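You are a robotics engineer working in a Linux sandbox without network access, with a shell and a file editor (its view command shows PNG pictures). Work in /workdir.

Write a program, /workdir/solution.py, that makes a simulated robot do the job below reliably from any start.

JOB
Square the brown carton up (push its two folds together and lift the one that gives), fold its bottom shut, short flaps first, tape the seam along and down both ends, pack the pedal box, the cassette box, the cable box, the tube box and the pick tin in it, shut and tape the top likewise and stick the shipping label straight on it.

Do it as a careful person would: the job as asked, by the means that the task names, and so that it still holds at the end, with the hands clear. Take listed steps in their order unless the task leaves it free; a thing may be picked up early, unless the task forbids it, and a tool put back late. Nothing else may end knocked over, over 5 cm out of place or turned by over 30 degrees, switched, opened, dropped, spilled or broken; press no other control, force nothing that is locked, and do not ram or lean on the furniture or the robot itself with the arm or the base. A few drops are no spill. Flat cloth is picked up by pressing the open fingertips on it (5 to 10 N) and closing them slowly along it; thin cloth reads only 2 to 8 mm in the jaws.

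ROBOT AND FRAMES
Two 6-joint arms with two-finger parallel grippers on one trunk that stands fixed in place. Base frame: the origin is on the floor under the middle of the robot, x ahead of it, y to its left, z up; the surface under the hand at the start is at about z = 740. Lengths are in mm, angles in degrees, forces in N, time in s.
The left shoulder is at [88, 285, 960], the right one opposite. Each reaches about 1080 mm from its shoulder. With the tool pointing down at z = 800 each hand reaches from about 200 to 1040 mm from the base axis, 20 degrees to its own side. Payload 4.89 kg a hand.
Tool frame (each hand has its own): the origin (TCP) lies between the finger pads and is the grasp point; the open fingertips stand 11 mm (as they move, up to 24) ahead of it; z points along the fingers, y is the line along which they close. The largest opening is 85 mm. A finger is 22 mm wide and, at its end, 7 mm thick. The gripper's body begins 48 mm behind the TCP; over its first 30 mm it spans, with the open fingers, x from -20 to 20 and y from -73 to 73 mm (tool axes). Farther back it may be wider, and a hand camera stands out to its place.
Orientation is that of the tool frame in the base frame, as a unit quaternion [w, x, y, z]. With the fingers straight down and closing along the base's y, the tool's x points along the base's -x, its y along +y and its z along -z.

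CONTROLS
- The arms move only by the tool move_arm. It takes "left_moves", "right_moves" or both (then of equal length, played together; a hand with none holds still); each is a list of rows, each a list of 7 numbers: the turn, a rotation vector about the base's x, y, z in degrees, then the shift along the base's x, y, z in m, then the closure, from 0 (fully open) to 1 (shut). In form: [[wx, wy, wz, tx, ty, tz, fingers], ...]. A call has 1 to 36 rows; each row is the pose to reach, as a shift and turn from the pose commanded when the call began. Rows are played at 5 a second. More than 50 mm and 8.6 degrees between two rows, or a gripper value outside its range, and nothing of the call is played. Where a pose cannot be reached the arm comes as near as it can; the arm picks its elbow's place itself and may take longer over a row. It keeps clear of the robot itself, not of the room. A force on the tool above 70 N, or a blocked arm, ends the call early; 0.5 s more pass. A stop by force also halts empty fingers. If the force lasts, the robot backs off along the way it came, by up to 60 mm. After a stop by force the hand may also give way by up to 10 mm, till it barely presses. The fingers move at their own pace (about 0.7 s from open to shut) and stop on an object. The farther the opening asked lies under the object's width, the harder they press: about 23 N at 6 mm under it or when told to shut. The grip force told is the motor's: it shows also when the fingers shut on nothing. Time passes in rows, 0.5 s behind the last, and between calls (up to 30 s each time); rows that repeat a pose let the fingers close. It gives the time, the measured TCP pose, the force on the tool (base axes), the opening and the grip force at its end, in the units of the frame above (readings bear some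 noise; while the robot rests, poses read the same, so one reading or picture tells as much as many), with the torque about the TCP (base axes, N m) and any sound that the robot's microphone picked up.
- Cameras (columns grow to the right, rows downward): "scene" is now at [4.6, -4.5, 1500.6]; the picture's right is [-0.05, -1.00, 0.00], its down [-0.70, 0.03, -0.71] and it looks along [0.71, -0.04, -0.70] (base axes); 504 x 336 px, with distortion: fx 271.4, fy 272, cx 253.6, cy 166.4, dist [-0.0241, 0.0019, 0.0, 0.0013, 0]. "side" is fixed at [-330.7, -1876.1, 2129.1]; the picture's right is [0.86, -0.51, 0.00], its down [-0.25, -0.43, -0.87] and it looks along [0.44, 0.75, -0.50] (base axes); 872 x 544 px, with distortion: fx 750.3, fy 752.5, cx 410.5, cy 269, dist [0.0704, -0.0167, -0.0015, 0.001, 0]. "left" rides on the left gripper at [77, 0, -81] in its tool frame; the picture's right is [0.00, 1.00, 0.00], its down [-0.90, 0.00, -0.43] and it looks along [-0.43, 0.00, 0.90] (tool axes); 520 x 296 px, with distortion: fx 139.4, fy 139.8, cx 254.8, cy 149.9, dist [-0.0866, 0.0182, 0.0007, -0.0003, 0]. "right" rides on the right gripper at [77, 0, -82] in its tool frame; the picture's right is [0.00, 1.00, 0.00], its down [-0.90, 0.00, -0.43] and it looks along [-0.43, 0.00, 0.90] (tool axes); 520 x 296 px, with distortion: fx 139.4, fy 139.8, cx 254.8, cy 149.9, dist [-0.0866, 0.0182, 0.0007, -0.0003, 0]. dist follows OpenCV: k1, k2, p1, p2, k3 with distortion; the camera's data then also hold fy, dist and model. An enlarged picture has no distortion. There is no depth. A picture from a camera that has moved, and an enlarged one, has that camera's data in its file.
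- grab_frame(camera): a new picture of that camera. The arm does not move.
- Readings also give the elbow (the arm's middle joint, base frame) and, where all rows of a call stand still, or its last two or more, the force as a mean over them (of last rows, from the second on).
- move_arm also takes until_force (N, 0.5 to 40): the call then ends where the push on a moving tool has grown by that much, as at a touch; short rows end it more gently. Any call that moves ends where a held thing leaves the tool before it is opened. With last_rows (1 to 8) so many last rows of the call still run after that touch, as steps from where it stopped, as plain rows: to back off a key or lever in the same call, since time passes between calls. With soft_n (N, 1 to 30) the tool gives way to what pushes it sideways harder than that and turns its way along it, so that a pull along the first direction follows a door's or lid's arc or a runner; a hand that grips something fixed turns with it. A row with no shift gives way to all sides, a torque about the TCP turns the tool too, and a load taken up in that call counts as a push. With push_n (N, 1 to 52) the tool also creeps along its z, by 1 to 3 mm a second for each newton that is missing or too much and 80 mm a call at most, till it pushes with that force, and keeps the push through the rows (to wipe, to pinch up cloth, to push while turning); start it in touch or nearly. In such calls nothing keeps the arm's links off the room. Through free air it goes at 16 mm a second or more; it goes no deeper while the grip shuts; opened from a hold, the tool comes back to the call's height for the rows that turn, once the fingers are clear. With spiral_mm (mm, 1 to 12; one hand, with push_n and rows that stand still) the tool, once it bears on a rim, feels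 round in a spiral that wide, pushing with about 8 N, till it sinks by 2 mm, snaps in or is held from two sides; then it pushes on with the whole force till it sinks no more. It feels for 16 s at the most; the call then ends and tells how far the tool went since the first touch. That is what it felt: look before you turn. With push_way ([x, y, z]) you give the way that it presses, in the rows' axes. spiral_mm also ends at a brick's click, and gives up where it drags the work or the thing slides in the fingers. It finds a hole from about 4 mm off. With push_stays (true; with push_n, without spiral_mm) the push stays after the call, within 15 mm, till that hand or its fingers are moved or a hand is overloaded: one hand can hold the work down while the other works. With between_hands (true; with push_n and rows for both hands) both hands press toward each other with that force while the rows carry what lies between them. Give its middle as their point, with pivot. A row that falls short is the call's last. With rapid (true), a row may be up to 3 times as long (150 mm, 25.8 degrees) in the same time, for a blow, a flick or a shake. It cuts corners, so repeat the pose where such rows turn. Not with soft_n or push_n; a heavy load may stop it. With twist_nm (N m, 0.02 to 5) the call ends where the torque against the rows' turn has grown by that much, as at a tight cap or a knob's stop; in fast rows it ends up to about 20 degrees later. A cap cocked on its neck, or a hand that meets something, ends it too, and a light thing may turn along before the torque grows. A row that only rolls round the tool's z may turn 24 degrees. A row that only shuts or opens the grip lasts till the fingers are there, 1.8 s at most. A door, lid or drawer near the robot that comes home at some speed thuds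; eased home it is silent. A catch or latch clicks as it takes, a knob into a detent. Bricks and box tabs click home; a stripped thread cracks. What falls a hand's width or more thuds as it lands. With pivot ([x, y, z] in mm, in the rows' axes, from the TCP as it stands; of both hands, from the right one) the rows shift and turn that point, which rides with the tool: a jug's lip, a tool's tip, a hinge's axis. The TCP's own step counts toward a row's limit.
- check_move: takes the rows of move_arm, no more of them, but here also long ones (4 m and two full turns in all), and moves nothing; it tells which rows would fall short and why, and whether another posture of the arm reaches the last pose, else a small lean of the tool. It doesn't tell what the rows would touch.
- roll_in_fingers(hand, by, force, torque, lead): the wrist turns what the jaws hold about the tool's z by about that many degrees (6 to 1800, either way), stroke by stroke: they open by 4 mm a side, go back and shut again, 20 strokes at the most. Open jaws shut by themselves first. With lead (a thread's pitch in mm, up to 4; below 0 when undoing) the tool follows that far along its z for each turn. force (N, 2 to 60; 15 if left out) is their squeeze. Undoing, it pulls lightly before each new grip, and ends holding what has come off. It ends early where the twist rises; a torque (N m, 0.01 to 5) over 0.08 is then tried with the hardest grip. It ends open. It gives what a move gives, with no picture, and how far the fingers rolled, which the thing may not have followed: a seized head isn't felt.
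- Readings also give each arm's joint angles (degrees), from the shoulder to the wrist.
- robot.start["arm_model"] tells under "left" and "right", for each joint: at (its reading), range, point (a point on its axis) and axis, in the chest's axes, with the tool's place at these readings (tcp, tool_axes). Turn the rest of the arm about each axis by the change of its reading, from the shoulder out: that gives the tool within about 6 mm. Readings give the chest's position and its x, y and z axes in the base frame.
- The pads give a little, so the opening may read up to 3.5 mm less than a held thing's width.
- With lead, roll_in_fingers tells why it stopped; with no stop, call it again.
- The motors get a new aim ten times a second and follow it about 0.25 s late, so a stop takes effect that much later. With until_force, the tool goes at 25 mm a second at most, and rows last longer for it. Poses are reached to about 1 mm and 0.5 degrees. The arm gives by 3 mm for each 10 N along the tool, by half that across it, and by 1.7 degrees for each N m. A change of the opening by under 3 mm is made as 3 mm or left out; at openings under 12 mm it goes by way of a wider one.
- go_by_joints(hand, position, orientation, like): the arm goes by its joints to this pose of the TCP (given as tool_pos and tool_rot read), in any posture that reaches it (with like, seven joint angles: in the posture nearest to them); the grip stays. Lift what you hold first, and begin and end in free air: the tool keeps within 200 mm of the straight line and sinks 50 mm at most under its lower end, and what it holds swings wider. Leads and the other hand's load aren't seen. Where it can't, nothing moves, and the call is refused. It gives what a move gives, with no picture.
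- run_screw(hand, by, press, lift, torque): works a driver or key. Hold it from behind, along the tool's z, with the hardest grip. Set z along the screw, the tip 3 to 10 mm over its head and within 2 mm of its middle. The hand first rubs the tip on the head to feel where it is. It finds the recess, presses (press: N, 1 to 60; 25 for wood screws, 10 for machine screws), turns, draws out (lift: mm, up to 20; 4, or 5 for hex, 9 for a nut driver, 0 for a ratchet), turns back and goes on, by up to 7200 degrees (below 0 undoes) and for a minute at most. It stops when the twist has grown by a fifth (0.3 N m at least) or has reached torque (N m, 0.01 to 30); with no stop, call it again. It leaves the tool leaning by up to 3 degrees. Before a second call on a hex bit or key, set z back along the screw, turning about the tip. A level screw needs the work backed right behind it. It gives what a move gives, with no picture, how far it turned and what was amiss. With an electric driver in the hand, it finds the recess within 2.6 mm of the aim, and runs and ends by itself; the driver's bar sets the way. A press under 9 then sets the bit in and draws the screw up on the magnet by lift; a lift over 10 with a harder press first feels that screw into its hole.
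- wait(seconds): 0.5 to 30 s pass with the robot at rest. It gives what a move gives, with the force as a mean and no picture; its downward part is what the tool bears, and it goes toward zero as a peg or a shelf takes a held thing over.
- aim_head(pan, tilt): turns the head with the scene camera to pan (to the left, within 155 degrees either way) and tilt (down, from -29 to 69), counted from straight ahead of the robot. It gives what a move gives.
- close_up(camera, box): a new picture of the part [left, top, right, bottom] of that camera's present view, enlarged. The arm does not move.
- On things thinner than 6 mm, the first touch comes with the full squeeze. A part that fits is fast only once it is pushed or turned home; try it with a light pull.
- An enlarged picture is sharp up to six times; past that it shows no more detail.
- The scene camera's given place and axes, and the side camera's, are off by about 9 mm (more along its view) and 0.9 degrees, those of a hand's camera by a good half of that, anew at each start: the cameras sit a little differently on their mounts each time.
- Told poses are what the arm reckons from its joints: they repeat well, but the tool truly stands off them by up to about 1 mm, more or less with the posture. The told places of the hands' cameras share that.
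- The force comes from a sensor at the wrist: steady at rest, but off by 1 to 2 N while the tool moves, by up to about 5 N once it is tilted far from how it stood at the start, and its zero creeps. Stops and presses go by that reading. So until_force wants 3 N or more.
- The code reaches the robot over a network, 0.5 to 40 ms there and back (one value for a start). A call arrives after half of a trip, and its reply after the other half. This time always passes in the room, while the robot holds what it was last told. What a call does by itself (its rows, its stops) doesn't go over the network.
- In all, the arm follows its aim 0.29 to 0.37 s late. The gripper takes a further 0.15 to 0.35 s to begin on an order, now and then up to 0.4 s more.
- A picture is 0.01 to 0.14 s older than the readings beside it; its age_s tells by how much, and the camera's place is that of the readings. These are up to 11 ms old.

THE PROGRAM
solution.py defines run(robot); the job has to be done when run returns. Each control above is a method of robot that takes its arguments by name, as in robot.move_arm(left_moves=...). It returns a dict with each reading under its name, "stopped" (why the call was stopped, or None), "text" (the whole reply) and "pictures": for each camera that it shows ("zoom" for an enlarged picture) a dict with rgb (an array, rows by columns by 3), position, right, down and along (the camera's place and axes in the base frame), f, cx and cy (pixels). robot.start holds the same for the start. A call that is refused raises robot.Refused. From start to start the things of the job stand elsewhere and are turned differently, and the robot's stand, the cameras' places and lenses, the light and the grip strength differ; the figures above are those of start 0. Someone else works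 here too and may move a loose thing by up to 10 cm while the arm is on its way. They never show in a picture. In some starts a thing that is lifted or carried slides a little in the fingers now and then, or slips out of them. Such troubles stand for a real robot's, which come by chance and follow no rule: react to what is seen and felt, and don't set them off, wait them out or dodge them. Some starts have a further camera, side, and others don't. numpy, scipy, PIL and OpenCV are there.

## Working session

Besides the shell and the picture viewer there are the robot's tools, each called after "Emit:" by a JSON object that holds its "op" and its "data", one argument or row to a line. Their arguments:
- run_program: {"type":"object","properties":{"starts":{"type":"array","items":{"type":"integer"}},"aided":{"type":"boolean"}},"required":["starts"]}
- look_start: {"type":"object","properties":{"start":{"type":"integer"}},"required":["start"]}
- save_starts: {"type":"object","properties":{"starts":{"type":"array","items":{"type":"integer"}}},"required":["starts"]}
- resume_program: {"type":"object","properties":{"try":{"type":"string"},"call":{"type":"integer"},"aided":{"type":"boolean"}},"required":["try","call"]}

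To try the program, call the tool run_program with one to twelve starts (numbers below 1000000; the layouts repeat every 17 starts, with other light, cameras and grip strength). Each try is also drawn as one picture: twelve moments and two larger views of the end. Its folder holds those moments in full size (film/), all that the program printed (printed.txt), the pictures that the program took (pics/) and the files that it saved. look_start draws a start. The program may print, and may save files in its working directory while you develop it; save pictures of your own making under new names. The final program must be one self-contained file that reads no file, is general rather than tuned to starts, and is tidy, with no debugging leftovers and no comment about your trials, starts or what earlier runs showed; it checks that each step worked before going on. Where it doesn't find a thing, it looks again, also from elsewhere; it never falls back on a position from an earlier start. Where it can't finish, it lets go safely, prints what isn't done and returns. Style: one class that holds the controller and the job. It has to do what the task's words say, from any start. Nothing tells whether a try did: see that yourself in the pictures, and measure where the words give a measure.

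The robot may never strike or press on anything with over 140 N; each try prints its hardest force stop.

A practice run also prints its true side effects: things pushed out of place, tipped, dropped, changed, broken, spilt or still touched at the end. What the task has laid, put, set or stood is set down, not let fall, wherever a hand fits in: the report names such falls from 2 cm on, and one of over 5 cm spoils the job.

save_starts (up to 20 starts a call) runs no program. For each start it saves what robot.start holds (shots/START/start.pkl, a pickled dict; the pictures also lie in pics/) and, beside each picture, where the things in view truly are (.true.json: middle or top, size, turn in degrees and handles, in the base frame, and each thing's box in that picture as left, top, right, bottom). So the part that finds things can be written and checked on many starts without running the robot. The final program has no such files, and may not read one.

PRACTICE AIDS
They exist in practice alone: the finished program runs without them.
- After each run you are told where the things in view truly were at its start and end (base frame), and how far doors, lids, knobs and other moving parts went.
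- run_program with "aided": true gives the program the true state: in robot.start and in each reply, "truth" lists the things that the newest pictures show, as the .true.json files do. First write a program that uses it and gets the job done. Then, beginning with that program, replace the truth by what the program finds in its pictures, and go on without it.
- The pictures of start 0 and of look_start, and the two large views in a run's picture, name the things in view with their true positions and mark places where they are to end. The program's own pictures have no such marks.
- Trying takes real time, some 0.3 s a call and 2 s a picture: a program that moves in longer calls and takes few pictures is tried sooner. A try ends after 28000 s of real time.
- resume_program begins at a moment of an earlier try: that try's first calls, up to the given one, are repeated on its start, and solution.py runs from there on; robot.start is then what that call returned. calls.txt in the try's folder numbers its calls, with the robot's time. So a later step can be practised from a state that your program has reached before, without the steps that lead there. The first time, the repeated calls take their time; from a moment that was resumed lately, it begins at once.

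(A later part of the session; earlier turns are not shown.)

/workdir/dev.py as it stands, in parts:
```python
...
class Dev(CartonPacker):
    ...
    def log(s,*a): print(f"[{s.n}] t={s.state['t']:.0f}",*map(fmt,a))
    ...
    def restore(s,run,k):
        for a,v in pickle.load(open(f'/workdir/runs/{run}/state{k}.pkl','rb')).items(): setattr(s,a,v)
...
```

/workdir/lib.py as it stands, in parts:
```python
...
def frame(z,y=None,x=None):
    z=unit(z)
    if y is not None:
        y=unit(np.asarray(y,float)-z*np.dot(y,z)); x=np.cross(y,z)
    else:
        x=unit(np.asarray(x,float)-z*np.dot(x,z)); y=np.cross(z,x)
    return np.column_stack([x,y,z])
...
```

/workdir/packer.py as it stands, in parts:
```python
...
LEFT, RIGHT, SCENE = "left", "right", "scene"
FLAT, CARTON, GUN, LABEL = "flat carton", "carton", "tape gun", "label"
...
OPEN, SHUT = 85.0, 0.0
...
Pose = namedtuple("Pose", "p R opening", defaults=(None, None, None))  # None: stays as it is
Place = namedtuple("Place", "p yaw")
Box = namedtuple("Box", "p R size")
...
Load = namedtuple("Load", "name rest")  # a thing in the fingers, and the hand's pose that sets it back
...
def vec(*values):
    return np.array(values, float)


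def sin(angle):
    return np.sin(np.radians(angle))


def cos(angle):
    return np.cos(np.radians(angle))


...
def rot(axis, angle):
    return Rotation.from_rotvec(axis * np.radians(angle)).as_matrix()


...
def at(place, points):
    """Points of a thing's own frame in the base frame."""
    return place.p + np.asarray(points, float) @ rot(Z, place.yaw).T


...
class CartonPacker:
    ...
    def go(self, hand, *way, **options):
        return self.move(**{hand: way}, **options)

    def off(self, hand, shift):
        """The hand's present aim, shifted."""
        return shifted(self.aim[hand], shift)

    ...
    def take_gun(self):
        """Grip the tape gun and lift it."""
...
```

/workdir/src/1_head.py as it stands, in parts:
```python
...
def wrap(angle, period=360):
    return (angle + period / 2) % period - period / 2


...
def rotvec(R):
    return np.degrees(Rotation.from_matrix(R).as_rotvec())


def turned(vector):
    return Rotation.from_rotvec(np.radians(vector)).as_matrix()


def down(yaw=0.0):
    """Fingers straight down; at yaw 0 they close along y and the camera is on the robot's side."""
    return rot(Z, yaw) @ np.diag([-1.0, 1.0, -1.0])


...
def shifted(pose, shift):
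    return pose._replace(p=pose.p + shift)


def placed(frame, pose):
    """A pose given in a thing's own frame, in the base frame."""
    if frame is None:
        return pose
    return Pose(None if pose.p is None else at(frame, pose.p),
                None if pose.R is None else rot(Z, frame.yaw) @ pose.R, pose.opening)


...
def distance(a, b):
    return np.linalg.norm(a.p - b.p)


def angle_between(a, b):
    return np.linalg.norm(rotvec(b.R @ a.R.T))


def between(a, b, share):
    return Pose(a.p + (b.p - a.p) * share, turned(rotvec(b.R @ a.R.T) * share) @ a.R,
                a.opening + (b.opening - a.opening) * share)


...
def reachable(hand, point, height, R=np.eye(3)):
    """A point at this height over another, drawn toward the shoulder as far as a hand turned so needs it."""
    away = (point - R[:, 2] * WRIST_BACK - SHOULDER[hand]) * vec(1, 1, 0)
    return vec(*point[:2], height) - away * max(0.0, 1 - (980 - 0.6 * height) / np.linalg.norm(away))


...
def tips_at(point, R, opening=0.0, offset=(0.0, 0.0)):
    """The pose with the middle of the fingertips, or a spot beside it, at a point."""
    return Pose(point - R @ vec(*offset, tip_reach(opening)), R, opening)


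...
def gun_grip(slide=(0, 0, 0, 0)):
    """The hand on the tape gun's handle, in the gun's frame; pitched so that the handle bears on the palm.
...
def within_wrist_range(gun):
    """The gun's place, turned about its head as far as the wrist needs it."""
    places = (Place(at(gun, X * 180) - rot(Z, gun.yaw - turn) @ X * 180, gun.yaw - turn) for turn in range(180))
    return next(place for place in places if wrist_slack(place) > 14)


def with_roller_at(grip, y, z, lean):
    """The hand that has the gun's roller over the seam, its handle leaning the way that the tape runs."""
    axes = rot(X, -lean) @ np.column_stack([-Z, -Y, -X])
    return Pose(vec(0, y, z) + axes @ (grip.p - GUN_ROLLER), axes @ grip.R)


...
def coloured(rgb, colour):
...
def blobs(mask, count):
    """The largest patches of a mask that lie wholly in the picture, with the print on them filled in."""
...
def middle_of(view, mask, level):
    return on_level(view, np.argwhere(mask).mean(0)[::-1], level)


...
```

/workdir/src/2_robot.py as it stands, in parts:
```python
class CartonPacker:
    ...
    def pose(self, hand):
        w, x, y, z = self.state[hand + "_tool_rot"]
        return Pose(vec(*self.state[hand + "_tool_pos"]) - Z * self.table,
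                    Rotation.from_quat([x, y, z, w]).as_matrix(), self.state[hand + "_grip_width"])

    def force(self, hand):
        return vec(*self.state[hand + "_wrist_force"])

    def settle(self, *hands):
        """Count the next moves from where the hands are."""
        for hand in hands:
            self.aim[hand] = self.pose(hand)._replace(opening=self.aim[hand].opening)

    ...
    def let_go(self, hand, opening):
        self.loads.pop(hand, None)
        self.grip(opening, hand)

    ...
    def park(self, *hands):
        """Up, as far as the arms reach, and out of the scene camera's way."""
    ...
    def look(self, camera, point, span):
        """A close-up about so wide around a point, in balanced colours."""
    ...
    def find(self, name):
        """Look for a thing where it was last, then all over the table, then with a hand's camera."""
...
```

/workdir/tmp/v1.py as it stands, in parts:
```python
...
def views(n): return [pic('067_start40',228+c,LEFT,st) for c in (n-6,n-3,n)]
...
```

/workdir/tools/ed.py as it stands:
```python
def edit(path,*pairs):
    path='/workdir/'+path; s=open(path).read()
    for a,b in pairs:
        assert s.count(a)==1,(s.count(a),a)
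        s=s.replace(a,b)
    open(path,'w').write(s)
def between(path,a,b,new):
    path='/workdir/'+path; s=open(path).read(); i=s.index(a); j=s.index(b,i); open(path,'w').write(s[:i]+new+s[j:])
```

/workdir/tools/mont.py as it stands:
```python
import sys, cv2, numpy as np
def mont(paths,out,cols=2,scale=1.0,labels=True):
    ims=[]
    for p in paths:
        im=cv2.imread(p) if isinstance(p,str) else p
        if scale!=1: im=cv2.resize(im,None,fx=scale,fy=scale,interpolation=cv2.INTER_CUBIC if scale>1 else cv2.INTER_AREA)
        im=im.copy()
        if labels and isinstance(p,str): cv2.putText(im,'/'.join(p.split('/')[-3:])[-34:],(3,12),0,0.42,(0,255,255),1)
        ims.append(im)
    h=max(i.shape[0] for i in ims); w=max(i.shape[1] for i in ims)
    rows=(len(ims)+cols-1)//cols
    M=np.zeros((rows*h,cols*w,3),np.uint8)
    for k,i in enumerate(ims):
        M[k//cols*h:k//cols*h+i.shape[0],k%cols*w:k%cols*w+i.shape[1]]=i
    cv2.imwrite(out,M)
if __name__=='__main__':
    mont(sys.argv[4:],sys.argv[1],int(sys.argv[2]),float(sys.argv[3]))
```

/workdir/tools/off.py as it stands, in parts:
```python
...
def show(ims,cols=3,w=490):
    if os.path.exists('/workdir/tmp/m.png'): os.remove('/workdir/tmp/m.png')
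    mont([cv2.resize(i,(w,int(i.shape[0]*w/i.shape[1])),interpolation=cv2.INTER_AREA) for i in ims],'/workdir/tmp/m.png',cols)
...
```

View /workdir/tmp/m.png

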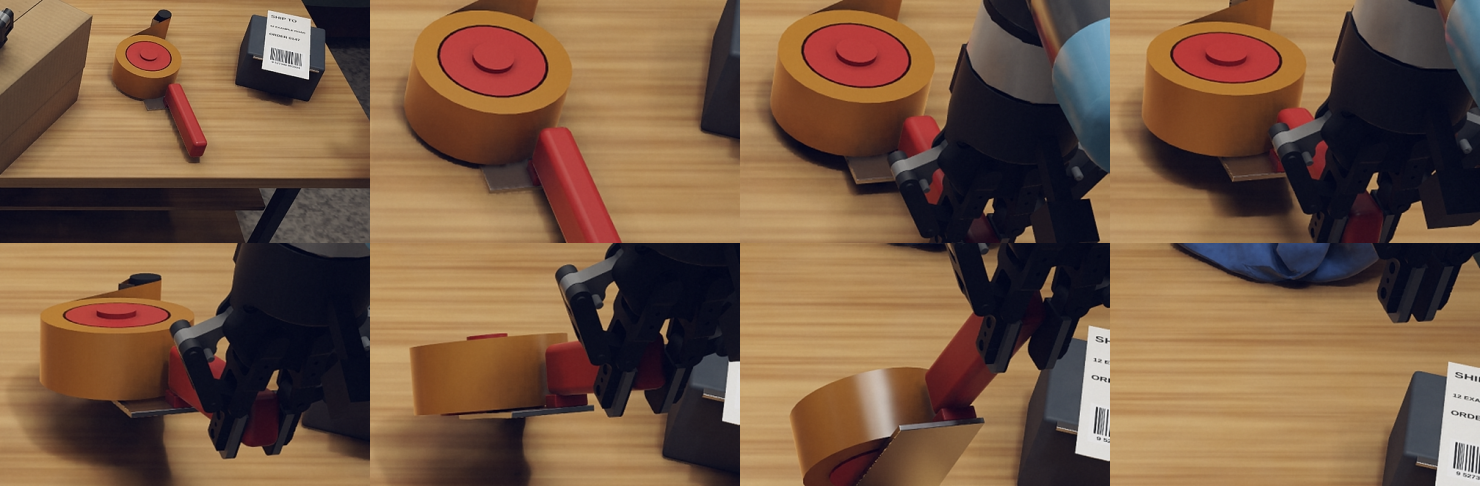

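```bash
cd /workdir
cat > tmp/gundev.py <<'EOF'
import sys; sys.path.insert(0,'/workdir')
from dev import *
class G(Dev):
    def tr(s,p=None):
        for q in ([p] if p is not None else [])+[vec(x,y,30) for y in (-300,-130,-470,40) for x in (760,600,920)]:
            s.T.pop('red tape gun',0); s.look(SCENE,q,300); t=s.T.get('red tape gun')
            if t: return t
    def trs(s,p=None):
        t=s.tr(p); return t and (t['centre'],t['tilt'],t['yaw'],t['handles'])
    def turn_over(s,place,goal,trace=False):
        def on_handle(frame,x,z,pitch,yaw):
            return placed(frame,tips_at(vec(x,0,z),rot(Y,-pitch)@down(yaw),22)._replace(opening=None))
        grip=on_handle(place,3,-2,48,0)
        s.go(RIGHT,Pose(reachable(RIGHT,grip.p,250),down(place.yaw),45),shifted(grip,Z*60),Pose())
        if not s.go(RIGHT,grip,step=15,until_force=10): raise RuntimeError('blocked')
        s.grip(8,RIGHT); s.log('opening',s.pose(RIGHT).opening)
        s.go(RIGHT,on_handle(place,20,130,48,0),on_handle(place,70,230,48,0),on_handle(place,70,290,48,0),step=15)
        if trace: s.log('hang',s.aim[RIGHT].p,s.trs(s.aim[RIGHT].p-Z*100))
        spin=[Place(between(Pose(at(place,X*70),np.eye(3),0),Pose(at(goal,X*130),np.eye(3),0),k).p,place.yaw+(goal.yaw+180-place.yaw)*k) for k in np.linspace(0,1,5)]
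        s.go(RIGHT,*(on_handle(f,0,290,22,0) for f in spin),on_handle(goal,165,250,0,180),step=20,turn=6)
        if trace: s.log('spun',s.aim[RIGHT].p,s.trs(s.aim[RIGHT].p-Z*100))
        for a in (65,50,35,20,8,0):
            s.go(RIGHT,on_handle(goal,3+280*(1-cos(a)),240*sin(a)+2,48*(1-a/65),180),step=12)
            if trace: s.log(a,s.force(RIGHT),s.trs(s.aim[RIGHT].p*vec(1,1,.5)+X*60))
        s.grip(45,RIGHT); s.go(RIGHT,s.off(RIGHT,Z*100)); s.park(RIGHT)
EOF
cat > solution.py <<'EOF'
import sys; sys.path[:0]=['/workdir','/workdir/tmp']
from gundev import *
def run(robot):
    s=G(robot); s.restore('072_start46',2); s.settle(RIGHT); s.park(RIGHT)
    g=s.find(GUN); t=s.tr(g.p+X*120); s.log('gun',g,t)
    goal=within_wrist_range(g); s.log('goal',goal)
    s.turn_over(g,goal,True)
    t=s.tr(goal.p+X*120); s.log(t); g=Place(vec(*t['handles'][0])-Z*s.table,t['yaw'])
    s.look(SCENE,g.p+X*90,480)
    s.go(RIGHT,Pose(at(g,(130,0,190)),down(),OPEN),Pose()); s.look(RIGHT,g.p+X*90,480)
    s.turn_over(g,goal)
    s.log(s.trs(goal.p+X*120),s.find(GUN))
EOF
```

```text
(no output)
```

Emit:
{"op": "resume_program", "data": {
  "try": "072_start46",
  "call": 135,
  "aided": true
}}

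```text
start 46: the program crashed; ended at 215 s after 24 calls; force stops 0; side effects: wj carton back bottom is still touched; wj carton front bottom is still touched; picture: runs/080_start46/film.png
truly, at the start (base frame, mm): pedal box middle [871.0, 372.0, 764.0], turned -87.0 degrees; brown carton inside top [720.0, 40.0, 818.0], turned -68.0 degrees; cassette box middle [781.0, 372.0, 780.0], turned -92.0 degrees; cable box middle [686.0, 381.0, 759.0], turned -86.0 degrees; tube box middle [842.0, 260.0, 762.0], turned -2.0 degrees; pick tin middle [702.0, 266.0, 755.0], turned 4.0 degrees; shipping label middle [812.0, -489.0, 815.0], turned -110.0 degrees; white order tray middle [776.0, 332.0, 746.0], turned -90.0 degrees; brown carton left wall middle [749.0, 89.0, 748.0], turned to 2.0 degrees (shut 90.0, open 0.0); brown carton left bottom flap middle [670.0, 58.0, 748.0], turned to 0.0 degrees (shut 90.0, open 0.0); brown carton left top flap middle [828.0, 120.0, 748.0], turned to 0.0 degrees (shut 90.0, open 0.0); brown carton back bottom flap middle [734.0, -116.0, 751.0], turned to 0.0 degrees (shut 90.0, open 0.0); brown carton right bottom flap middle [750.0, -147.0, 744.0], turned to -0.0 degrees (shut 90.0, open 0.0); brown carton front bottom flap middle [679.0, 24.0, 742.0], turned to 0.0 degrees (shut 90.0, open 0.0); red tape gun middle [767.0, -276.0, 769.0], turned 6.0 degrees; brown carton back wall middle [817.0, -83.0, 751.0], turned to 178.0 degrees (shut 90.0, open 0.0)
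truly, at the end (base frame, mm): brown carton middle [667.0, -77.0, 866.0], turned -40.0 degrees; pedal box middle [871.0, 372.0, 764.0], turned -87.0 degrees; brown carton inside top [716.0, -18.0, 911.0], turned -40.0 degrees; cassette box middle [781.0, 372.0, 780.0], turned -92.0 degrees; cable box middle [686.0, 381.0, 759.0], turned -86.0 degrees; tube box middle [842.0, 260.0, 762.0], turned -2.0 degrees; pick tin middle [702.0, 266.0, 755.0], turned 4.0 degrees; shipping label middle [812.0, -489.0, 815.0], turned -110.0 degrees; brown carton left bottom flap middle [660.0, 27.0, 913.0], turned to 90.0 degrees (shut 90.0, open 0.0); brown carton back bottom flap middle [744.0, 10.0, 917.0], turned to 90.3 degrees (shut 90.0, open 0.0); brown carton front bottom flap middle [692.0, -47.0, 917.0], turned to 90.3 degrees (shut 90.0, open 0.0); brown carton left wall middle [632.0, 53.0, 866.0], turned to 88.4 degrees (shut 90.0, open 0.0); brown carton back wall middle [768.0, 39.0, 866.0], turned to 91.6 degrees (shut 90.0, open 0.0); brown carton right bottom flap middle [775.0, -65.0, 913.0], turned to 90.0 degrees (shut 90.0, open 0.0); brown carton right wall middle [804.0, -90.0, 866.0], turned to 88.4 degrees (shut 90.0, open 0.0); brown carton left top flap middle [632.0, 53.0, 781.0], turned to 0.0 degrees (shut 90.0, open 0.0)
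truly, parts that move: brown carton left wall turns from 90 (shut) to 0 (open) degrees: 2 at the start, 2 to 88.4 on the way, 88.4 at the end; brown carton left bottom flap turns from 90 (shut) to 0 (open) degrees: 0 at the start, 0 to 90 on the way, 90 at the end; brown carton left top flap turns from 90 (shut) to 0 (open) degrees: 0 at the start, 0 to 0 on the way, 0 at the end; brown carton back bottom flap turns from 90 (shut) to 0 (open) degrees: 0 at the start, 0 to 90.3 on the way, 90.3 at the end; brown carton right bottom flap turns from 90 (shut) to 0 (open) degrees: -0 at the start, -0 to 90 on the way, 90 at the end; brown carton front bottom flap turns from 90 (shut) to 0 (open) degrees: 0 at the start, 0 to 90.3 on the way, 90.3 at the end; brown carton back wall turns from 90 (shut) to 0 (open) degrees: 178 at the start, 91.6 to 178 on the way, 91.6 at the end; brown carton right wall turns from 90 (shut) to 0 (open) degrees: 88.4 at the start, 88.4 to 88.4 on the way, 88.4 at the end
[16] t=191 gun (677,-302,6.7) None
[16] t=191 goal (678,-255,-8.3)
[19] t=200 opening 22.1
[21] t=205 hang [ 729.1 -295.8  335.2] ((832.0 -267.0 1041.0) 12 6.0 ((743.0 -294.0 1060.0)))
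[22] STOP stopped in row 31 (right hand): the held thing left the tool; the commanded pose is now the measured one
[22] SHORT ['right hand out of reach, approached as far as the arm can: row 30 (row 30: joint 3 at its end (1 is at the shoulder); short by 3.0 mm and 3.0 degrees)']
[22] t=213 heard: thud
[24] SHORT ['right hand out of reach, approached as far as the arm can: row 1 (row 1: joint 3 at its end (1 is at the shoulder); short by 4.0 mm and 2.0 degrees)']
Traceback (most recent call last):
  File "solution.py", line 7, in run
    s.turn_over(g,goal,True)
    ~~~~~~~~~~~^^^^^^^^^^^^^
  File "/workdir/tmp/gundev.py", line 20, in turn_over
    s.go(RIGHT,*(on_handle(f,0,290,22,0) for f in spin),on_handle(goal,165,250,0,180),step=20,turn=6)
    ~~~~^^^^^^^^^^^^^^^^^^^^^^^^^^^^^^^^^^^^^^^^^^^^^^^^^^^^^^^^^^^^^^^^^^^^^^^^^^^^^^^^^^^^^^^^^^^^^
  File "/workdir/packer.py", line 909, in go
    return self.move(**{hand: way}, **options)
           ~~~~~~~~~^^^^^^^^^^^^^^^^^^^^^^^^^^
  File "/workdir/packer.py", line 876, in move
    return self.move(**{hand: path[row:] for hand, path in paths.items()}, step=step, turn=turn, **guard)
           ~~~~~~~~~^^^^^^^^^^^^^^^^^^^^^^^^^^^^^^^^^^^^^^^^^^^^^^^^^^^^^^^^^^^^^^^^^^^^^^^^^^^^^^^^^^^^^
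  File "/workdir/packer.py", line 871, in move
    stopped = self.send({hand: path[first:first + 36] for hand, path in paths.items()}, guard)
  File "/workdir/packer.py", line 899, in send
    raise RuntimeError("a pose is out of reach")
RuntimeError: a pose is out of reach
```

```bash
cd /workdir && python3 - <<'EOF'
import sys; sys.path[:0]=['/workdir/tools']
from off import *
fs=sorted(glob.glob('/workdir/runs/080_start46/pics/*.png')); ff=sorted(glob.glob('/workdir/runs/080_start46/film/*.png'))
print(ff)
ims=[cv2.imread(f) for f in fs[-1:]+ff[-5:]]
show(ims,3,490)
EOF
```

```text
['/workdir/runs/080_start46/film/00_184s.png', '/workdir/runs/080_start46/film/01_184s.png', '/workdir/runs/080_start46/film/02_195s.png', '/workdir/runs/080_start46/film/03_195s.png', '/workdir/runs/080_start46/film/04_195s.png', '/workdir/runs/080_start46/film/05_195s.png', '/workdir/runs/080_start46/film/06_213s.png', '/workdir/runs/080_start46/film/07_213s.png', '/workdir/runs/080_start46/film/08_213s.png', '/workdir/runs/080_start46/film/09_213s.png', '/workdir/runs/080_start46/film/10_215s.png', '/workdir/runs/080_start46/film/11_215s.png']
```

View /workdir/tmp/m.png

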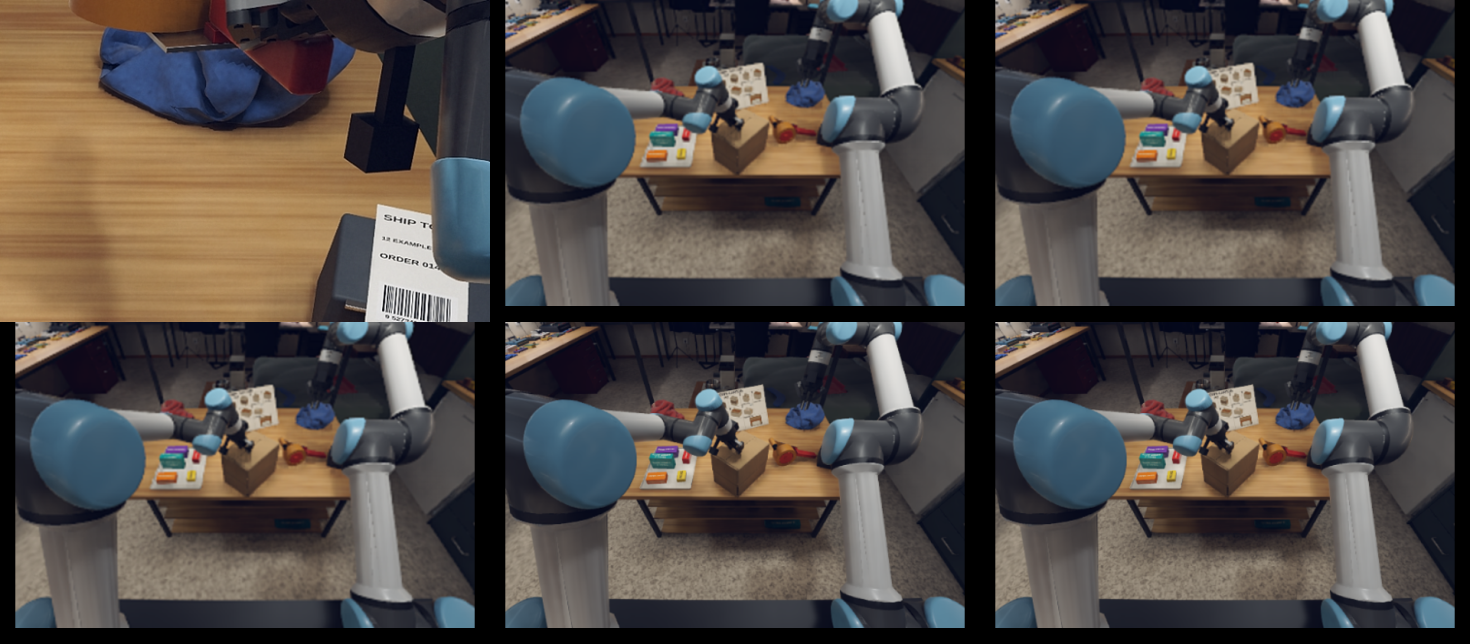

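```bash
cd /workdir
python3 - <<'EOF'
import sys; sys.path[:0]=['/workdir/tools']
from ed import *
edit('/workdir/tmp/gundev.py',("grip=on_handle(place,3,-2,48,0)","grip=on_handle(place,-24,-2,48,0)"),
("on_handle(place,20,130,48,0),on_handle(place,70,230,48,0),on_handle(place,70,290,48,0),step=15)","on_handle(place,0,130,48,0),on_handle(place,50,230,48,0),on_handle(place,50,310,48,0),step=15)"),
("at(place,X*70)","at(place,X*50)"),("at(goal,X*130)","at(goal,X*50)"),
("on_handle(f,0,290,22,0) for f in spin),on_handle(goal,165,250,0,180)","on_handle(f,0,310,22,0) for f in spin),on_handle(goal,60,300,0,180),on_handle(goal,125,255,8,180)"),
("on_handle(goal,3+280*(1-cos(a)),240*sin(a)+2,48*(1-a/65),180)","on_handle(goal,-45+290*(1-cos(a)),268*sin(a)+2,48-40*a/65,180)"))
EOF
sed -i "s/072_start46/072_start45/" solution.py
```

```text
Traceback (most recent call last):
  File "<stdin>", line 3, in <module>
  File "/workdir/tools/ed.py", line 2, in edit
    path='/workdir/'+path; s=open(path).read()
                             ~~~~^^^^^^
FileNotFoundError: [Errno 2] No such file or directory: '/workdir//workdir/tmp/gundev.py'
```

Emit:
{"op": "resume_program", "data": {
  "try": "072_start45",
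  "call": 138,
  "aided": true
}}

```text
start 45: the program crashed; ended at 216 s after 22 calls; force stops 0; side effects: wj carton back bottom is still touched; wj carton front bottom is still touched; wj gun is still touched; picture: runs/081_start45/film.png
truly, at the start (base frame, mm): pedal box middle [713.0, 258.0, 764.0], turned 94.0 degrees; brown carton inside top [720.0, -25.0, 818.0], turned -62.0 degrees; cassette box middle [803.0, 259.0, 780.0], turned 89.0 degrees; cable box middle [898.0, 250.0, 759.0], turned 95.0 degrees; tube box middle [742.0, 370.0, 762.0], turned 179.0 degrees; pick tin middle [882.0, 364.0, 755.0], turned -175.0 degrees; shipping label middle [916.0, -549.0, 815.0], turned -75.0 degrees; brown carton back bottom flap middle [751.0, -179.0, 751.0], turned to 0.0 degrees (shut 90.0, open 0.0); white order tray middle [808.0, 299.0, 746.0], turned 91.0 degrees; brown carton front bottom flap middle [681.0, -46.0, 742.0], turned to 0.0 degrees (shut 90.0, open 0.0); brown carton left bottom flap middle [668.0, -13.0, 748.0], turned to 0.0 degrees (shut 90.0, open 0.0); brown carton back wall middle [830.0, -137.0, 751.0], turned to 178.0 degrees (shut 90.0, open 0.0); red tape gun middle [791.0, -371.0, 769.0], turned 3.0 degrees; brown carton left wall middle [743.0, 27.0, 748.0], turned to 2.0 degrees (shut 90.0, open 0.0)
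truly, at the end (base frame, mm): brown carton middle [666.0, -89.0, 866.0], turned -40.0 degrees; pedal box middle [713.0, 258.0, 764.0], turned 94.0 degrees; brown carton inside top [716.0, -31.0, 911.0], turned -40.0 degrees; cassette box middle [803.0, 259.0, 780.0], turned 89.0 degrees; cable box middle [898.0, 250.0, 759.0], turned 95.0 degrees; tube box middle [742.0, 370.0, 762.0], turned 179.0 degrees; pick tin middle [882.0, 364.0, 755.0], turned -175.0 degrees; shipping label middle [916.0, -549.0, 815.0], turned -75.0 degrees; brown carton left bottom flap middle [661.0, 16.0, 913.0], turned to 90.0 degrees (shut 90.0, open 0.0); brown carton back bottom flap middle [743.0, -3.0, 917.0], turned to 90.3 degrees (shut 90.0, open 0.0); brown carton front bottom flap middle [691.0, -60.0, 917.0], turned to 90.3 degrees (shut 90.0, open 0.0); brown carton left wall middle [632.0, 41.0, 866.0], turned to 88.8 degrees (shut 90.0, open 0.0); brown carton back wall middle [768.0, 26.0, 866.0], turned to 91.2 degrees (shut 90.0, open 0.0); brown carton right bottom flap middle [774.0, -79.0, 913.0], turned to 90.0 degrees (shut 90.0, open 0.0); red tape gun middle [763.0, -334.0, 1005.0], turned 135.0 degrees; brown carton right wall middle [803.0, -104.0, 866.0], turned to 88.8 degrees (shut 90.0, open 0.0)
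truly, parts that move: brown carton back bottom flap turns from 90 (shut) to 0 (open) degrees: 0 at the start, 0 to 90.3 on the way, 90.3 at the end; brown carton front bottom flap turns from 90 (shut) to 0 (open) degrees: 0 at the start, -0.4 to 90.3 on the way, 90.3 at the end; brown carton left bottom flap turns from 90 (shut) to 0 (open) degrees: 0 at the start, 0 to 98.4 on the way, 90 at the end; brown carton back wall turns from 90 (shut) to 0 (open) degrees: 178 at the start, 88.1 to 178 on the way, 91.2 at the end; brown carton left wall turns from 90 (shut) to 0 (open) degrees: 2 at the start, 2 to 91.9 on the way, 88.8 at the end; brown carton left top flap turns from 90 (shut) to 0 (open) degrees: 0 at the start, 0 to 0 on the way, 0 at the end; brown carton front top flap turns from 90 (shut) to 0 (open) degrees: 0 at the start, 0 to 4.2 on the way, 2.5 at the end; brown carton right wall turns from 90 (shut) to 0 (open) degrees: 2 at the start, 2 to 91.9 on the way, 88.8 at the end
[16] t=196 gun (700,-390,2.6) None
[16] t=196 goal (708,-331,-16.4)
[19] t=204 opening 22.1
[21] t=209 hang [ 752.3 -388.   335.2] ((856.0 -366.0 1041.0) 12 2.0 ((765.0 -387.0 1061.0)))
[22] SHORT ['right hand out of reach, approached as far as the arm can: row 29 (row 29: joint 3 at its end (1 is at the shoulder); short by 4.0 mm and 5.0 degrees)']
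Traceback (most recent call last):
  File "solution.py", line 7, in run
    s.turn_over(g,goal,True)
    ~~~~~~~~~~~^^^^^^^^^^^^^
  File "/workdir/tmp/gundev.py", line 20, in turn_over
    s.go(RIGHT,*(on_handle(f,0,290,22,0) for f in spin),on_handle(goal,165,250,0,180),step=20,turn=6)
    ~~~~^^^^^^^^^^^^^^^^^^^^^^^^^^^^^^^^^^^^^^^^^^^^^^^^^^^^^^^^^^^^^^^^^^^^^^^^^^^^^^^^^^^^^^^^^^^^^
  File "/workdir/packer.py", line 909, in go
    return self.move(**{hand: way}, **options)
           ~~~~~~~~~^^^^^^^^^^^^^^^^^^^^^^^^^^
  File "/workdir/packer.py", line 871, in move
    stopped = self.send({hand: path[first:first + 36] for hand, path in paths.items()}, guard)
  File "/workdir/packer.py", line 899, in send
    raise RuntimeError("a pose is out of reach")
RuntimeError: a pose is out of reach
```

```bash
cd /workdir && python3 - <<'EOF'
import sys; sys.path[:0]=['/workdir/tools']
from ed import *
edit('tmp/gundev.py',("grip=on_handle(place,3,-2,48,0)","grip=on_handle(place,-24,-2,48,0)"),
("on_handle(place,20,130,48,0),on_handle(place,70,230,48,0),on_handle(place,70,290,48,0),step=15)","on_handle(place,0,130,48,0),on_handle(place,50,230,48,0),on_handle(place,50,310,48,0),step=15)"),
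("at(place,X*70)","at(place,X*50)"),("at(goal,X*130)","at(goal,X*0)"),
("on_handle(f,0,290,22,0) for f in spin),on_handle(goal,165,250,0,180)","on_handle(f,0,310,22,0) for f in spin),on_handle(goal,50,300,0,180),on_handle(goal,115,255,10,180)"),
("on_handle(goal,3+280*(1-cos(a)),240*sin(a)+2,48*(1-a/65),180)","on_handle(goal,-50+285*(1-cos(a)),268*sin(a)+2,48-38*a/65,180)"),
("""        for q in ([p] if p is not None else [])+[vec(x,y,30) for y in (-300,-130,-470,40) for x in (760,600,920)]:
            s.T.pop('red tape gun',0); s.look(SCENE,q,300); t=s.T.get('red tape gun')
            if t: return t""","""        s.T.pop('red tape gun',0)
        if p is not None: s.look(SCENE,p,400)
        if 'red tape gun' not in s.T: s.look(RIGHT,p,400)
        return s.T.get('red tape gun')"""))
EOF
```

```text
(no output)
```

Emit:
{"op": "resume_program", "data": {
  "try": "072_start45",
  "call": 138,
  "aided": true
}}

```text
start 45: the program crashed; ended at 239 s after 33 calls; force stops 0; side effects: wj carton back bottom is still touched; wj carton front bottom is still touched; picture: runs/082_start45/film.png
truly, at the start (base frame, mm): pedal box middle [713.0, 258.0, 764.0], turned 94.0 degrees; brown carton inside top [720.0, -25.0, 818.0], turned -62.0 degrees; cassette box middle [803.0, 259.0, 780.0], turned 89.0 degrees; cable box middle [898.0, 250.0, 759.0], turned 95.0 degrees; tube box middle [742.0, 370.0, 762.0], turned 179.0 degrees; pick tin middle [882.0, 364.0, 755.0], turned -175.0 degrees; shipping label middle [916.0, -549.0, 815.0], turned -75.0 degrees; brown carton back bottom flap middle [751.0, -179.0, 751.0], turned to 0.0 degrees (shut 90.0, open 0.0); white order tray middle [808.0, 299.0, 746.0], turned 91.0 degrees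; brown carton front bottom flap middle [681.0, -46.0, 742.0], turned to 0.0 degrees (shut 90.0, open 0.0); brown carton left bottom flap middle [668.0, -13.0, 748.0], turned to 0.0 degrees (shut 90.0, open 0.0); brown carton back wall middle [830.0, -137.0, 751.0], turned to 178.0 degrees (shut 90.0, open 0.0); red tape gun middle [791.0, -371.0, 769.0], turned 3.0 degrees; brown carton left wall middle [743.0, 27.0, 748.0], turned to 2.0 degrees (shut 90.0, open 0.0)
truly, at the end (base frame, mm): brown carton middle [666.0, -89.0, 866.0], turned -40.0 degrees; pedal box middle [713.0, 258.0, 764.0], turned 94.0 degrees; brown carton inside top [716.0, -31.0, 911.0], turned -40.0 degrees; cassette box middle [803.0, 259.0, 780.0], turned 89.0 degrees; cable box middle [898.0, 250.0, 759.0], turned 95.0 degrees; tube box middle [742.0, 370.0, 762.0], turned 179.0 degrees; pick tin middle [882.0, 364.0, 755.0], turned -175.0 degrees; shipping label middle [916.0, -549.0, 815.0], turned -75.0 degrees; brown carton left bottom flap middle [661.0, 15.0, 913.0], turned to 90.0 degrees (shut 90.0, open 0.0); brown carton back bottom flap middle [743.0, -3.0, 917.0], turned to 90.3 degrees (shut 90.0, open 0.0); brown carton front bottom flap middle [691.0, -60.0, 917.0], turned to 90.3 degrees (shut 90.0, open 0.0); brown carton left wall middle [632.0, 41.0, 866.0], turned to 88.8 degrees (shut 90.0, open 0.0); brown carton back wall middle [768.0, 26.0, 866.0], turned to 91.2 degrees (shut 90.0, open 0.0); brown carton right bottom flap middle [774.0, -79.0, 913.0], turned to 90.0 degrees (shut 90.0, open 0.0); brown carton right wall middle [803.0, -104.0, 866.0], turned to 88.8 degrees (shut 90.0, open 0.0); brown carton left top flap middle [632.0, 41.0, 781.0], turned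 to 0.0 degrees (shut 90.0, open 0.0)
truly, parts that move: brown carton back bottom flap turns from 90 (shut) to 0 (open) degrees: 0 at the start, 0 to 90.3 on the way, 90.3 at the end; brown carton front bottom flap turns from 90 (shut) to 0 (open) degrees: 0 at the start, 0 to 90.3 on the way, 90.3 at the end; brown carton left bottom flap turns from 90 (shut) to 0 (open) degrees: 0 at the start, 0 to 90 on the way, 90 at the end; brown carton back wall turns from 90 (shut) to 0 (open) degrees: 178 at the start, 91.2 to 178 on the way, 91.2 at the end; brown carton left wall turns from 90 (shut) to 0 (open) degrees: 2 at the start, 2 to 88.8 on the way, 88.8 at the end; brown carton right bottom flap turns from 90 (shut) to 0 (open) degrees: 89.8 at the start, 89.8 to 90 on the way, 90 at the end; brown carton right wall turns from 90 (shut) to 0 (open) degrees: 88.8 at the start, 88.8 to 88.8 on the way, 88.8 at the end; brown carton left top flap turns from 90 (shut) to 0 (open) degrees: 0 at the start, 0 to 0 on the way, 0 at the end
[6] t=196 gun (700,-390,2.7) None
[6] t=196 goal (707,-331,-16.3)
[9] t=204 opening 22.1
[11] t=209 hang [ 732.3 -388.9  355.2] ((804.0 -369.0 976.0) 61 2.0 ((759.0 -388.0 1058.0)))
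[14] t=219 spun [ 813.8 -362.5  307.9] ((868.0 -395.0 923.0) 118 -15.0 ((830.0 -366.0 1005.0)))
[16] t=220 65 [ 0.   0.  -3.8] ((868.0 -395.0 913.0) 118 -15.0 ((830.0 -366.0 995.0)))
[18] t=222 50 [ 0.4  0.4 -4.1] ((814.0 -379.0 879.0) 122 -15.0 ((770.0 -349.0 959.0)))
[20] t=224 35 [1.2 1.1 0.1] ((792.0 -371.0 853.0) 140 -15.0 ((728.0 -336.0 914.0)))
[22] t=226 20 [ 0.6  0.2 -0.5] ((777.0 -367.0 820.0) 157 -15.0 ((698.0 -328.0 857.0)))
[24] t=228 8 [ 1.9  0.2 -1. ] ((770.0 -365.0 791.0) 170 -15.0 ((686.0 -324.0 808.0)))
[26] t=229 0 [ 1.   0.7 -1.3] ((768.0 -365.0 771.0) 178 -16.0 ((683.0 -323.0 774.0)))
[33] t=239 None
Traceback (most recent call last):
  File "solution.py", line 8, in run
    t=s.tr(goal.p+X*120); s.log(t); g=Place(vec(*t['handles'][0])-Z*s.table,t['yaw'])
                                                 ~^^^^^^^^^^^
TypeError: 'NoneType' object is not subscriptable
```

```bash
cd /workdir
cat > tmp/gundev.py <<'EOF'
import sys; sys.path.insert(0,'/workdir')
from dev import *
def heading_of(v): return np.degrees(np.arctan2(v[1],v[0]))
class G(Dev):
    data=[]
    def true_pose(s):
        t=s.T.get('red tape gun')
        if not t: return None
        p=vec(*t['handles'][0])-Z*s.table; c=vec(*t['centre'])-Z*s.table-p
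        def f(v):
            R=turned(v); return [*(R@vec(91,16,0)-c), np.degrees(np.arccos(np.clip(R[2,2],-1,1)))-t['tilt'], wrap(heading_of(R[:,0])-t['yaw'])]
        r=min((least_squares(f,rotvec(rot(Z,t['yaw'])@rot(X,a))) for a in (10,80,170,-80,-10,-170)),key=lambda r:r.cost)
        return Box(p,turned(r.x),None)
    def locate_gun(s):
        s.T.pop('red tape gun',0)
        view=s.look(SCENE,vec(730,-200,0),1000)
        pts=[middle_of(view,m,30) for m in blobs(coloured(view.rgb,'red'),6)]
        pts=[p for p in pts if p[1]<120 and p[0]<1050]
        if not pts: raise RuntimeError('gun gone')
        point=np.mean(pts[:2],0); views=[s.look(SCENE,point,600)]
        for x,y,yaw in ((30,-70,0),(30,70,0),(0,40,90)):
            s.go(RIGHT,Pose(reachable(RIGHT,point+vec(x,y,0),290),down(yaw),OPEN),Pose())
            views.append(s.look(RIGHT,point,640))
        g=s.true_pose(); s.data.append((views,g,dict(s.places),s.height))
        pickle.dump([([v._replace(rgb=v.rgb.clip(0,255).astype(np.uint8)) for v in vs],*r) for vs,*r in s.data],open('gun.pkl','wb'))
        if not g: raise RuntimeError('no truth')
        s.log('lies',g.p,heading_of(g.R[:,0]),'up',100*g.R[2])
        return g
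    def topple_gun(s,gun):
        nose=heading_of(gun.R[:,0]); frame=Place(gun.p+gun.R[:,0]*25,nose); yaw=0 if abs(nose)<100 else 180
        side=np.sign(gun.R[:,2]@rot(Z,nose)@Y)
        def astride(up,tilt=0): return tips_at(Z*max(up-10,up+5-frame.p[2]),rot(X,tilt*side)@down(yaw),28)._replace(opening=None)
        s.go(RIGHT,astride(230)._replace(opening=55),astride(70),Pose(),frame=frame)
        if not s.go(RIGHT,astride(0),frame=frame,step=15,until_force=8): raise RuntimeError('blocked')
        s.grip(8,RIGHT); s.log('opening',s.pose(RIGHT).opening)
        s.go(RIGHT,astride(12,42),frame=frame,turn=5); s.grip(65,RIGHT)
        s.go(RIGHT,s.off(RIGHT,-s.aim[RIGHT].R[:,2]*70),step=12); s.park(RIGHT)
    def hang_gun(s,gun,goal):
        nose,flipped=heading_of(gun.R[:,0]),gun.R[2,2]<0
        facing=0 if abs(nose)<100 else 180; nose=wrap(nose+facing)-facing
        def on_handle(p,yaw,lean): return tips_at(p,rot(Z,yaw)@rot(Y,-lean)@down(facing),22)._replace(opening=None)
        end=gun.p-gun.R[:,0]*24-Z*2; ahead=rot(Z,nose)@X; grip=on_handle(end,nose,48)
        s.go(RIGHT,Pose(reachable(RIGHT,end,280),down(nose+facing),45),shifted(grip,Z*200),shifted(grip,Z*60),Pose())
        if not s.go(RIGHT,grip,step=15,until_force=10): raise RuntimeError('blocked')
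        s.grip(8,RIGHT); s.log('opening',s.pose(RIGHT).opening)
        s.loads[RIGHT]=Load(GUN,grip)
        top=reachable(RIGHT,end+ahead*70,400,grip.R)-Z*40
        s.go(RIGHT,on_handle(end+ahead*25+Z*130,nose,48),on_handle(top-Z*100,nose,48),on_handle(top,nose,48),step=15)
        last=wrap(goal.yaw+180*flipped+facing-45)+45-facing; over=vec(*goal.p[:2],top[2])
        s.go(RIGHT,*(on_handle(over,yaw,22) for yaw in np.linspace(nose,last,5)),step=20,turn=6)
        def laying(angle):
            lean=48-38*flipped*min(1,angle/65)
            return on_handle(at(goal,(-45+285*(1-cos(angle)),0,268*sin(angle)+2)),last,-lean if flipped else lean)
        s.go(RIGHT,shifted(laying(65),rot(Z,goal.yaw)@vec(-60,0,50)),*map(laying,(65,50,35,20,8,0)),step=12)
        s.let_go(RIGHT,45); s.go(RIGHT,s.off(RIGHT,Z*100)); s.park(RIGHT)
    def recover(s):
        for _ in range(5):
            gun=s.locate_gun(); nose=heading_of(gun.R[:,0]); goal=within_wrist_range(s.gun_home)
            if abs(gun.R[2,1])>0.7: s.topple_gun(gun)
            elif gun.R[2,2]<0.98 or abs(wrap(nose-goal.yaw))>30 or distance(gun,goal)>90: s.hang_gun(gun,goal)
            else: s.park(RIGHT); return
        raise RuntimeError('not recovered')
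    def drop(s,phase,back=False):
        """phase 0..1 lift, 1..2 swing"""
        c,top,grip=s.places[CARTON],s.height,gun_grip(); s.take_gun(); a=s.aim[RIGHT]
        pose=lambda y,z,l: placed(c,with_roller_at(grip,y,top+z,l))._replace(opening=8)
        rest=s.loads[RIGHT].rest._replace(opening=8)
        if back:
            s.go(RIGHT,pose(-165,60,-5),pose(-20,60,0),pose(150,60,34),step=30,turn=6); a=s.aim[RIGHT]; b=shifted(a,Z*np.clip(400-a.p[2],0,130))
            keys=[b,b._replace(p=reachable(RIGHT,rest.p,330)),shifted(rest,Z*200)]; step,turn=45,8
        else: keys=[shifted(rest,Z*60),a,pose(-165,60,-5)]; step,turn=30,6; s.go(RIGHT,keys[0])
        way=[keys[0]]
        for u,v in zip(keys,keys[1:]):
            n=int(max(distance(u,v)/step,angle_between(u,v)/turn))+1; way+=[between(u,v,(i+1)/n) for i in range(n)]
        k=max(1,int(phase*len(way))); s.loads.pop(RIGHT); s.log('DROP',phase,back,way[min(k,len(way)-1)].p)
        way=[w._replace(opening=50 if i>=k-1 else 8) for i,w in enumerate(way[:k+3])]
        s.go(RIGHT,*way,Pose(),Pose()); s.park(RIGHT)
EOF
cat > solution.py <<'EOF'
import sys; sys.path[:0]=['/workdir','/workdir/tmp']
from gundev import *
def run(robot):
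    s=G(robot); s.restore('072_start45',2); s.settle(RIGHT); s.park(RIGHT,LEFT); s.gun_home=s.find(GUN)
    for phase,back in ((.15,0),(.3,0),(.45,0),(.6,0),(.75,0),(.9,1),(.7,1),(.9,0),(.5,1),(.35,1)):
        s.drop(phase,back); s.recover()
EOF
```

```text
(no output)
```

Emit:
{"op": "resume_program", "data": {
  "try": "072_start45",
  "call": 138,
  "aided": true
}}

```text
start 45: the program crashed; ended at 352 s after 105 calls; force stops 0; side effects: none; picture: runs/083_start45/film.png
truly, at the start (base frame, mm): pedal box middle [713.0, 258.0, 764.0], turned 94.0 degrees; brown carton inside top [720.0, -25.0, 818.0], turned -62.0 degrees; cassette box middle [803.0, 259.0, 780.0], turned 89.0 degrees; cable box middle [898.0, 250.0, 759.0], turned 95.0 degrees; tube box middle [742.0, 370.0, 762.0], turned 179.0 degrees; pick tin middle [882.0, 364.0, 755.0], turned -175.0 degrees; shipping label middle [916.0, -549.0, 815.0], turned -75.0 degrees; brown carton back bottom flap middle [751.0, -179.0, 751.0], turned to 0.0 degrees (shut 90.0, open 0.0); white order tray middle [808.0, 299.0, 746.0], turned 91.0 degrees; brown carton front bottom flap middle [681.0, -46.0, 742.0], turned to 0.0 degrees (shut 90.0, open 0.0); brown carton left bottom flap middle [668.0, -13.0, 748.0], turned to 0.0 degrees (shut 90.0, open 0.0); brown carton back wall middle [830.0, -137.0, 751.0], turned to 178.0 degrees (shut 90.0, open 0.0); red tape gun middle [791.0, -371.0, 769.0], turned 3.0 degrees; brown carton left wall middle [743.0, 27.0, 748.0], turned to 2.0 degrees (shut 90.0, open 0.0)
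truly, at the end (base frame, mm): brown carton middle [656.0, -74.0, 866.0], turned -43.0 degrees; pedal box middle [713.0, 258.0, 764.0], turned 94.0 degrees; brown carton inside top [708.0, -18.0, 911.0], turned -43.0 degrees; cassette box middle [803.0, 259.0, 780.0], turned 89.0 degrees; cable box middle [898.0, 250.0, 759.0], turned 95.0 degrees; tube box middle [742.0, 370.0, 762.0], turned 179.0 degrees; pick tin middle [882.0, 364.0, 755.0], turned -175.0 degrees; shipping label middle [916.0, -549.0, 815.0], turned -75.0 degrees; brown carton right bottom flap middle [763.0, -69.0, 915.0], turned to 87.9 degrees (shut 90.0, open 0.0); brown carton back bottom flap middle [742.0, 14.0, 941.0], turned to 51.7 degrees (shut 90.0, open 0.0); brown carton right wall middle [791.0, -95.0, 866.0], turned to 88.9 degrees (shut 90.0, open 0.0); brown carton front bottom flap middle [676.0, -52.0, 941.0], turned to 51.1 degrees (shut 90.0, open 0.0); brown carton back wall middle [763.0, 36.0, 866.0], turned to 91.1 degrees (shut 90.0, open 0.0); brown carton right top flap middle [791.0, -96.0, 782.0], turned to -0.0 degrees (shut 90.0, open 0.0); brown carton left bottom flap middle [655.0, 31.0, 915.0], turned to 87.8 degrees (shut 90.0, open 0.0); brown carton back top flap middle [763.0, 36.0, 778.0], turned to 0.8 degrees (shut 90.0, open 0.0)
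truly, parts that move: brown carton back bottom flap turns from 90 (shut) to 0 (open) degrees: 0 at the start, 0 to 90.1 on the way, 51.7 at the end; brown carton front bottom flap turns from 90 (shut) to 0 (open) degrees: 0 at the start, 0 to 90.1 on the way, 51.1 at the end; brown carton left bottom flap turns from 90 (shut) to 0 (open) degrees: 0 at the start, 0 to 89.8 on the way, 87.8 at the end; brown carton back wall turns from 90 (shut) to 0 (open) degrees: 178 at the start, 91.1 to 178 on the way, 91.1 at the end; brown carton left wall turns from 90 (shut) to 0 (open) degrees: 2 at the start, 2 to 88.9 on the way, 88.9 at the end; brown carton right bottom flap turns from 90 (shut) to 0 (open) degrees: 89.8 at the start, 87.8 to 89.8 on the way, 87.9 at the end; brown carton right wall turns from 90 (shut) to 0 (open) degrees: 88.8 at the start, 88.8 to 88.9 on the way, 88.9 at the end; brown carton left top flap turns from 90 (shut) to 0 (open) degrees: 0 at the start, 0 to 0 on the way, 0 at the end
[23] t=229 DROP 0.15 0 [ 749.6 -345.6  187. ]
[24] t=231 heard: thud
[37] t=245 lies [ 684.  -332.    29.2] -4.7 up [ -0.   0. 100.]
[59] t=282 DROP 0.30 0 [ 756.9 -289.7  246.4]
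[73] t=298 lies [ 673.  -302.    29.2] -25.9 up [  0.   0. 100.]
[78] t=307 MISS tape gun
[90] t=330 DROP 0.45 0 [ 766.3 -272.2  278.6]
[104] t=346 lies [980.  -39.   21.2] -70.6 up [  6.8  -1.7 -99.8]
[105] SHORT ['right hand out of reach, approached as far as the arm can: row 23 (row 23: joint 3 at its end (1 is at the shoulder); short by 4.0 mm and 1.0 degrees)']
Traceback (most recent call last):
  File "solution.py", line 6, in run
    s.drop(phase,back); s.recover()
                        ~~~~~~~~~^^
  File "/workdir/tmp/gundev.py", line 60, in recover
    elif gun.R[2,2]<0.98 or abs(wrap(nose-goal.yaw))>30 or distance(gun,goal)>90: s.hang_gun(gun,goal)
                                                                                  ~~~~~~~~~~^^^^^^^^^^
  File "/workdir/tmp/gundev.py", line 43, in hang_gun
    s.go(RIGHT,Pose(reachable(RIGHT,end,280),down(nose+facing),45),shifted(grip,Z*200),shifted(grip,Z*60),Pose())
    ~~~~^^^^^^^^^^^^^^^^^^^^^^^^^^^^^^^^^^^^^^^^^^^^^^^^^^^^^^^^^^^^^^^^^^^^^^^^^^^^^^^^^^^^^^^^^^^^^^^^^^^^^^^^^
  File "/workdir/packer.py", line 909, in go
    return self.move(**{hand: way}, **options)
           ~~~~~~~~~^^^^^^^^^^^^^^^^^^^^^^^^^^
  File "/workdir/packer.py", line 871, in move
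    stopped = self.send({hand: path[first:first + 36] for hand, path in paths.items()}, guard)
  File "/workdir/packer.py", line 899, in send
    raise RuntimeError("a pose is out of reach")
RuntimeError: a pose is out of reach
```

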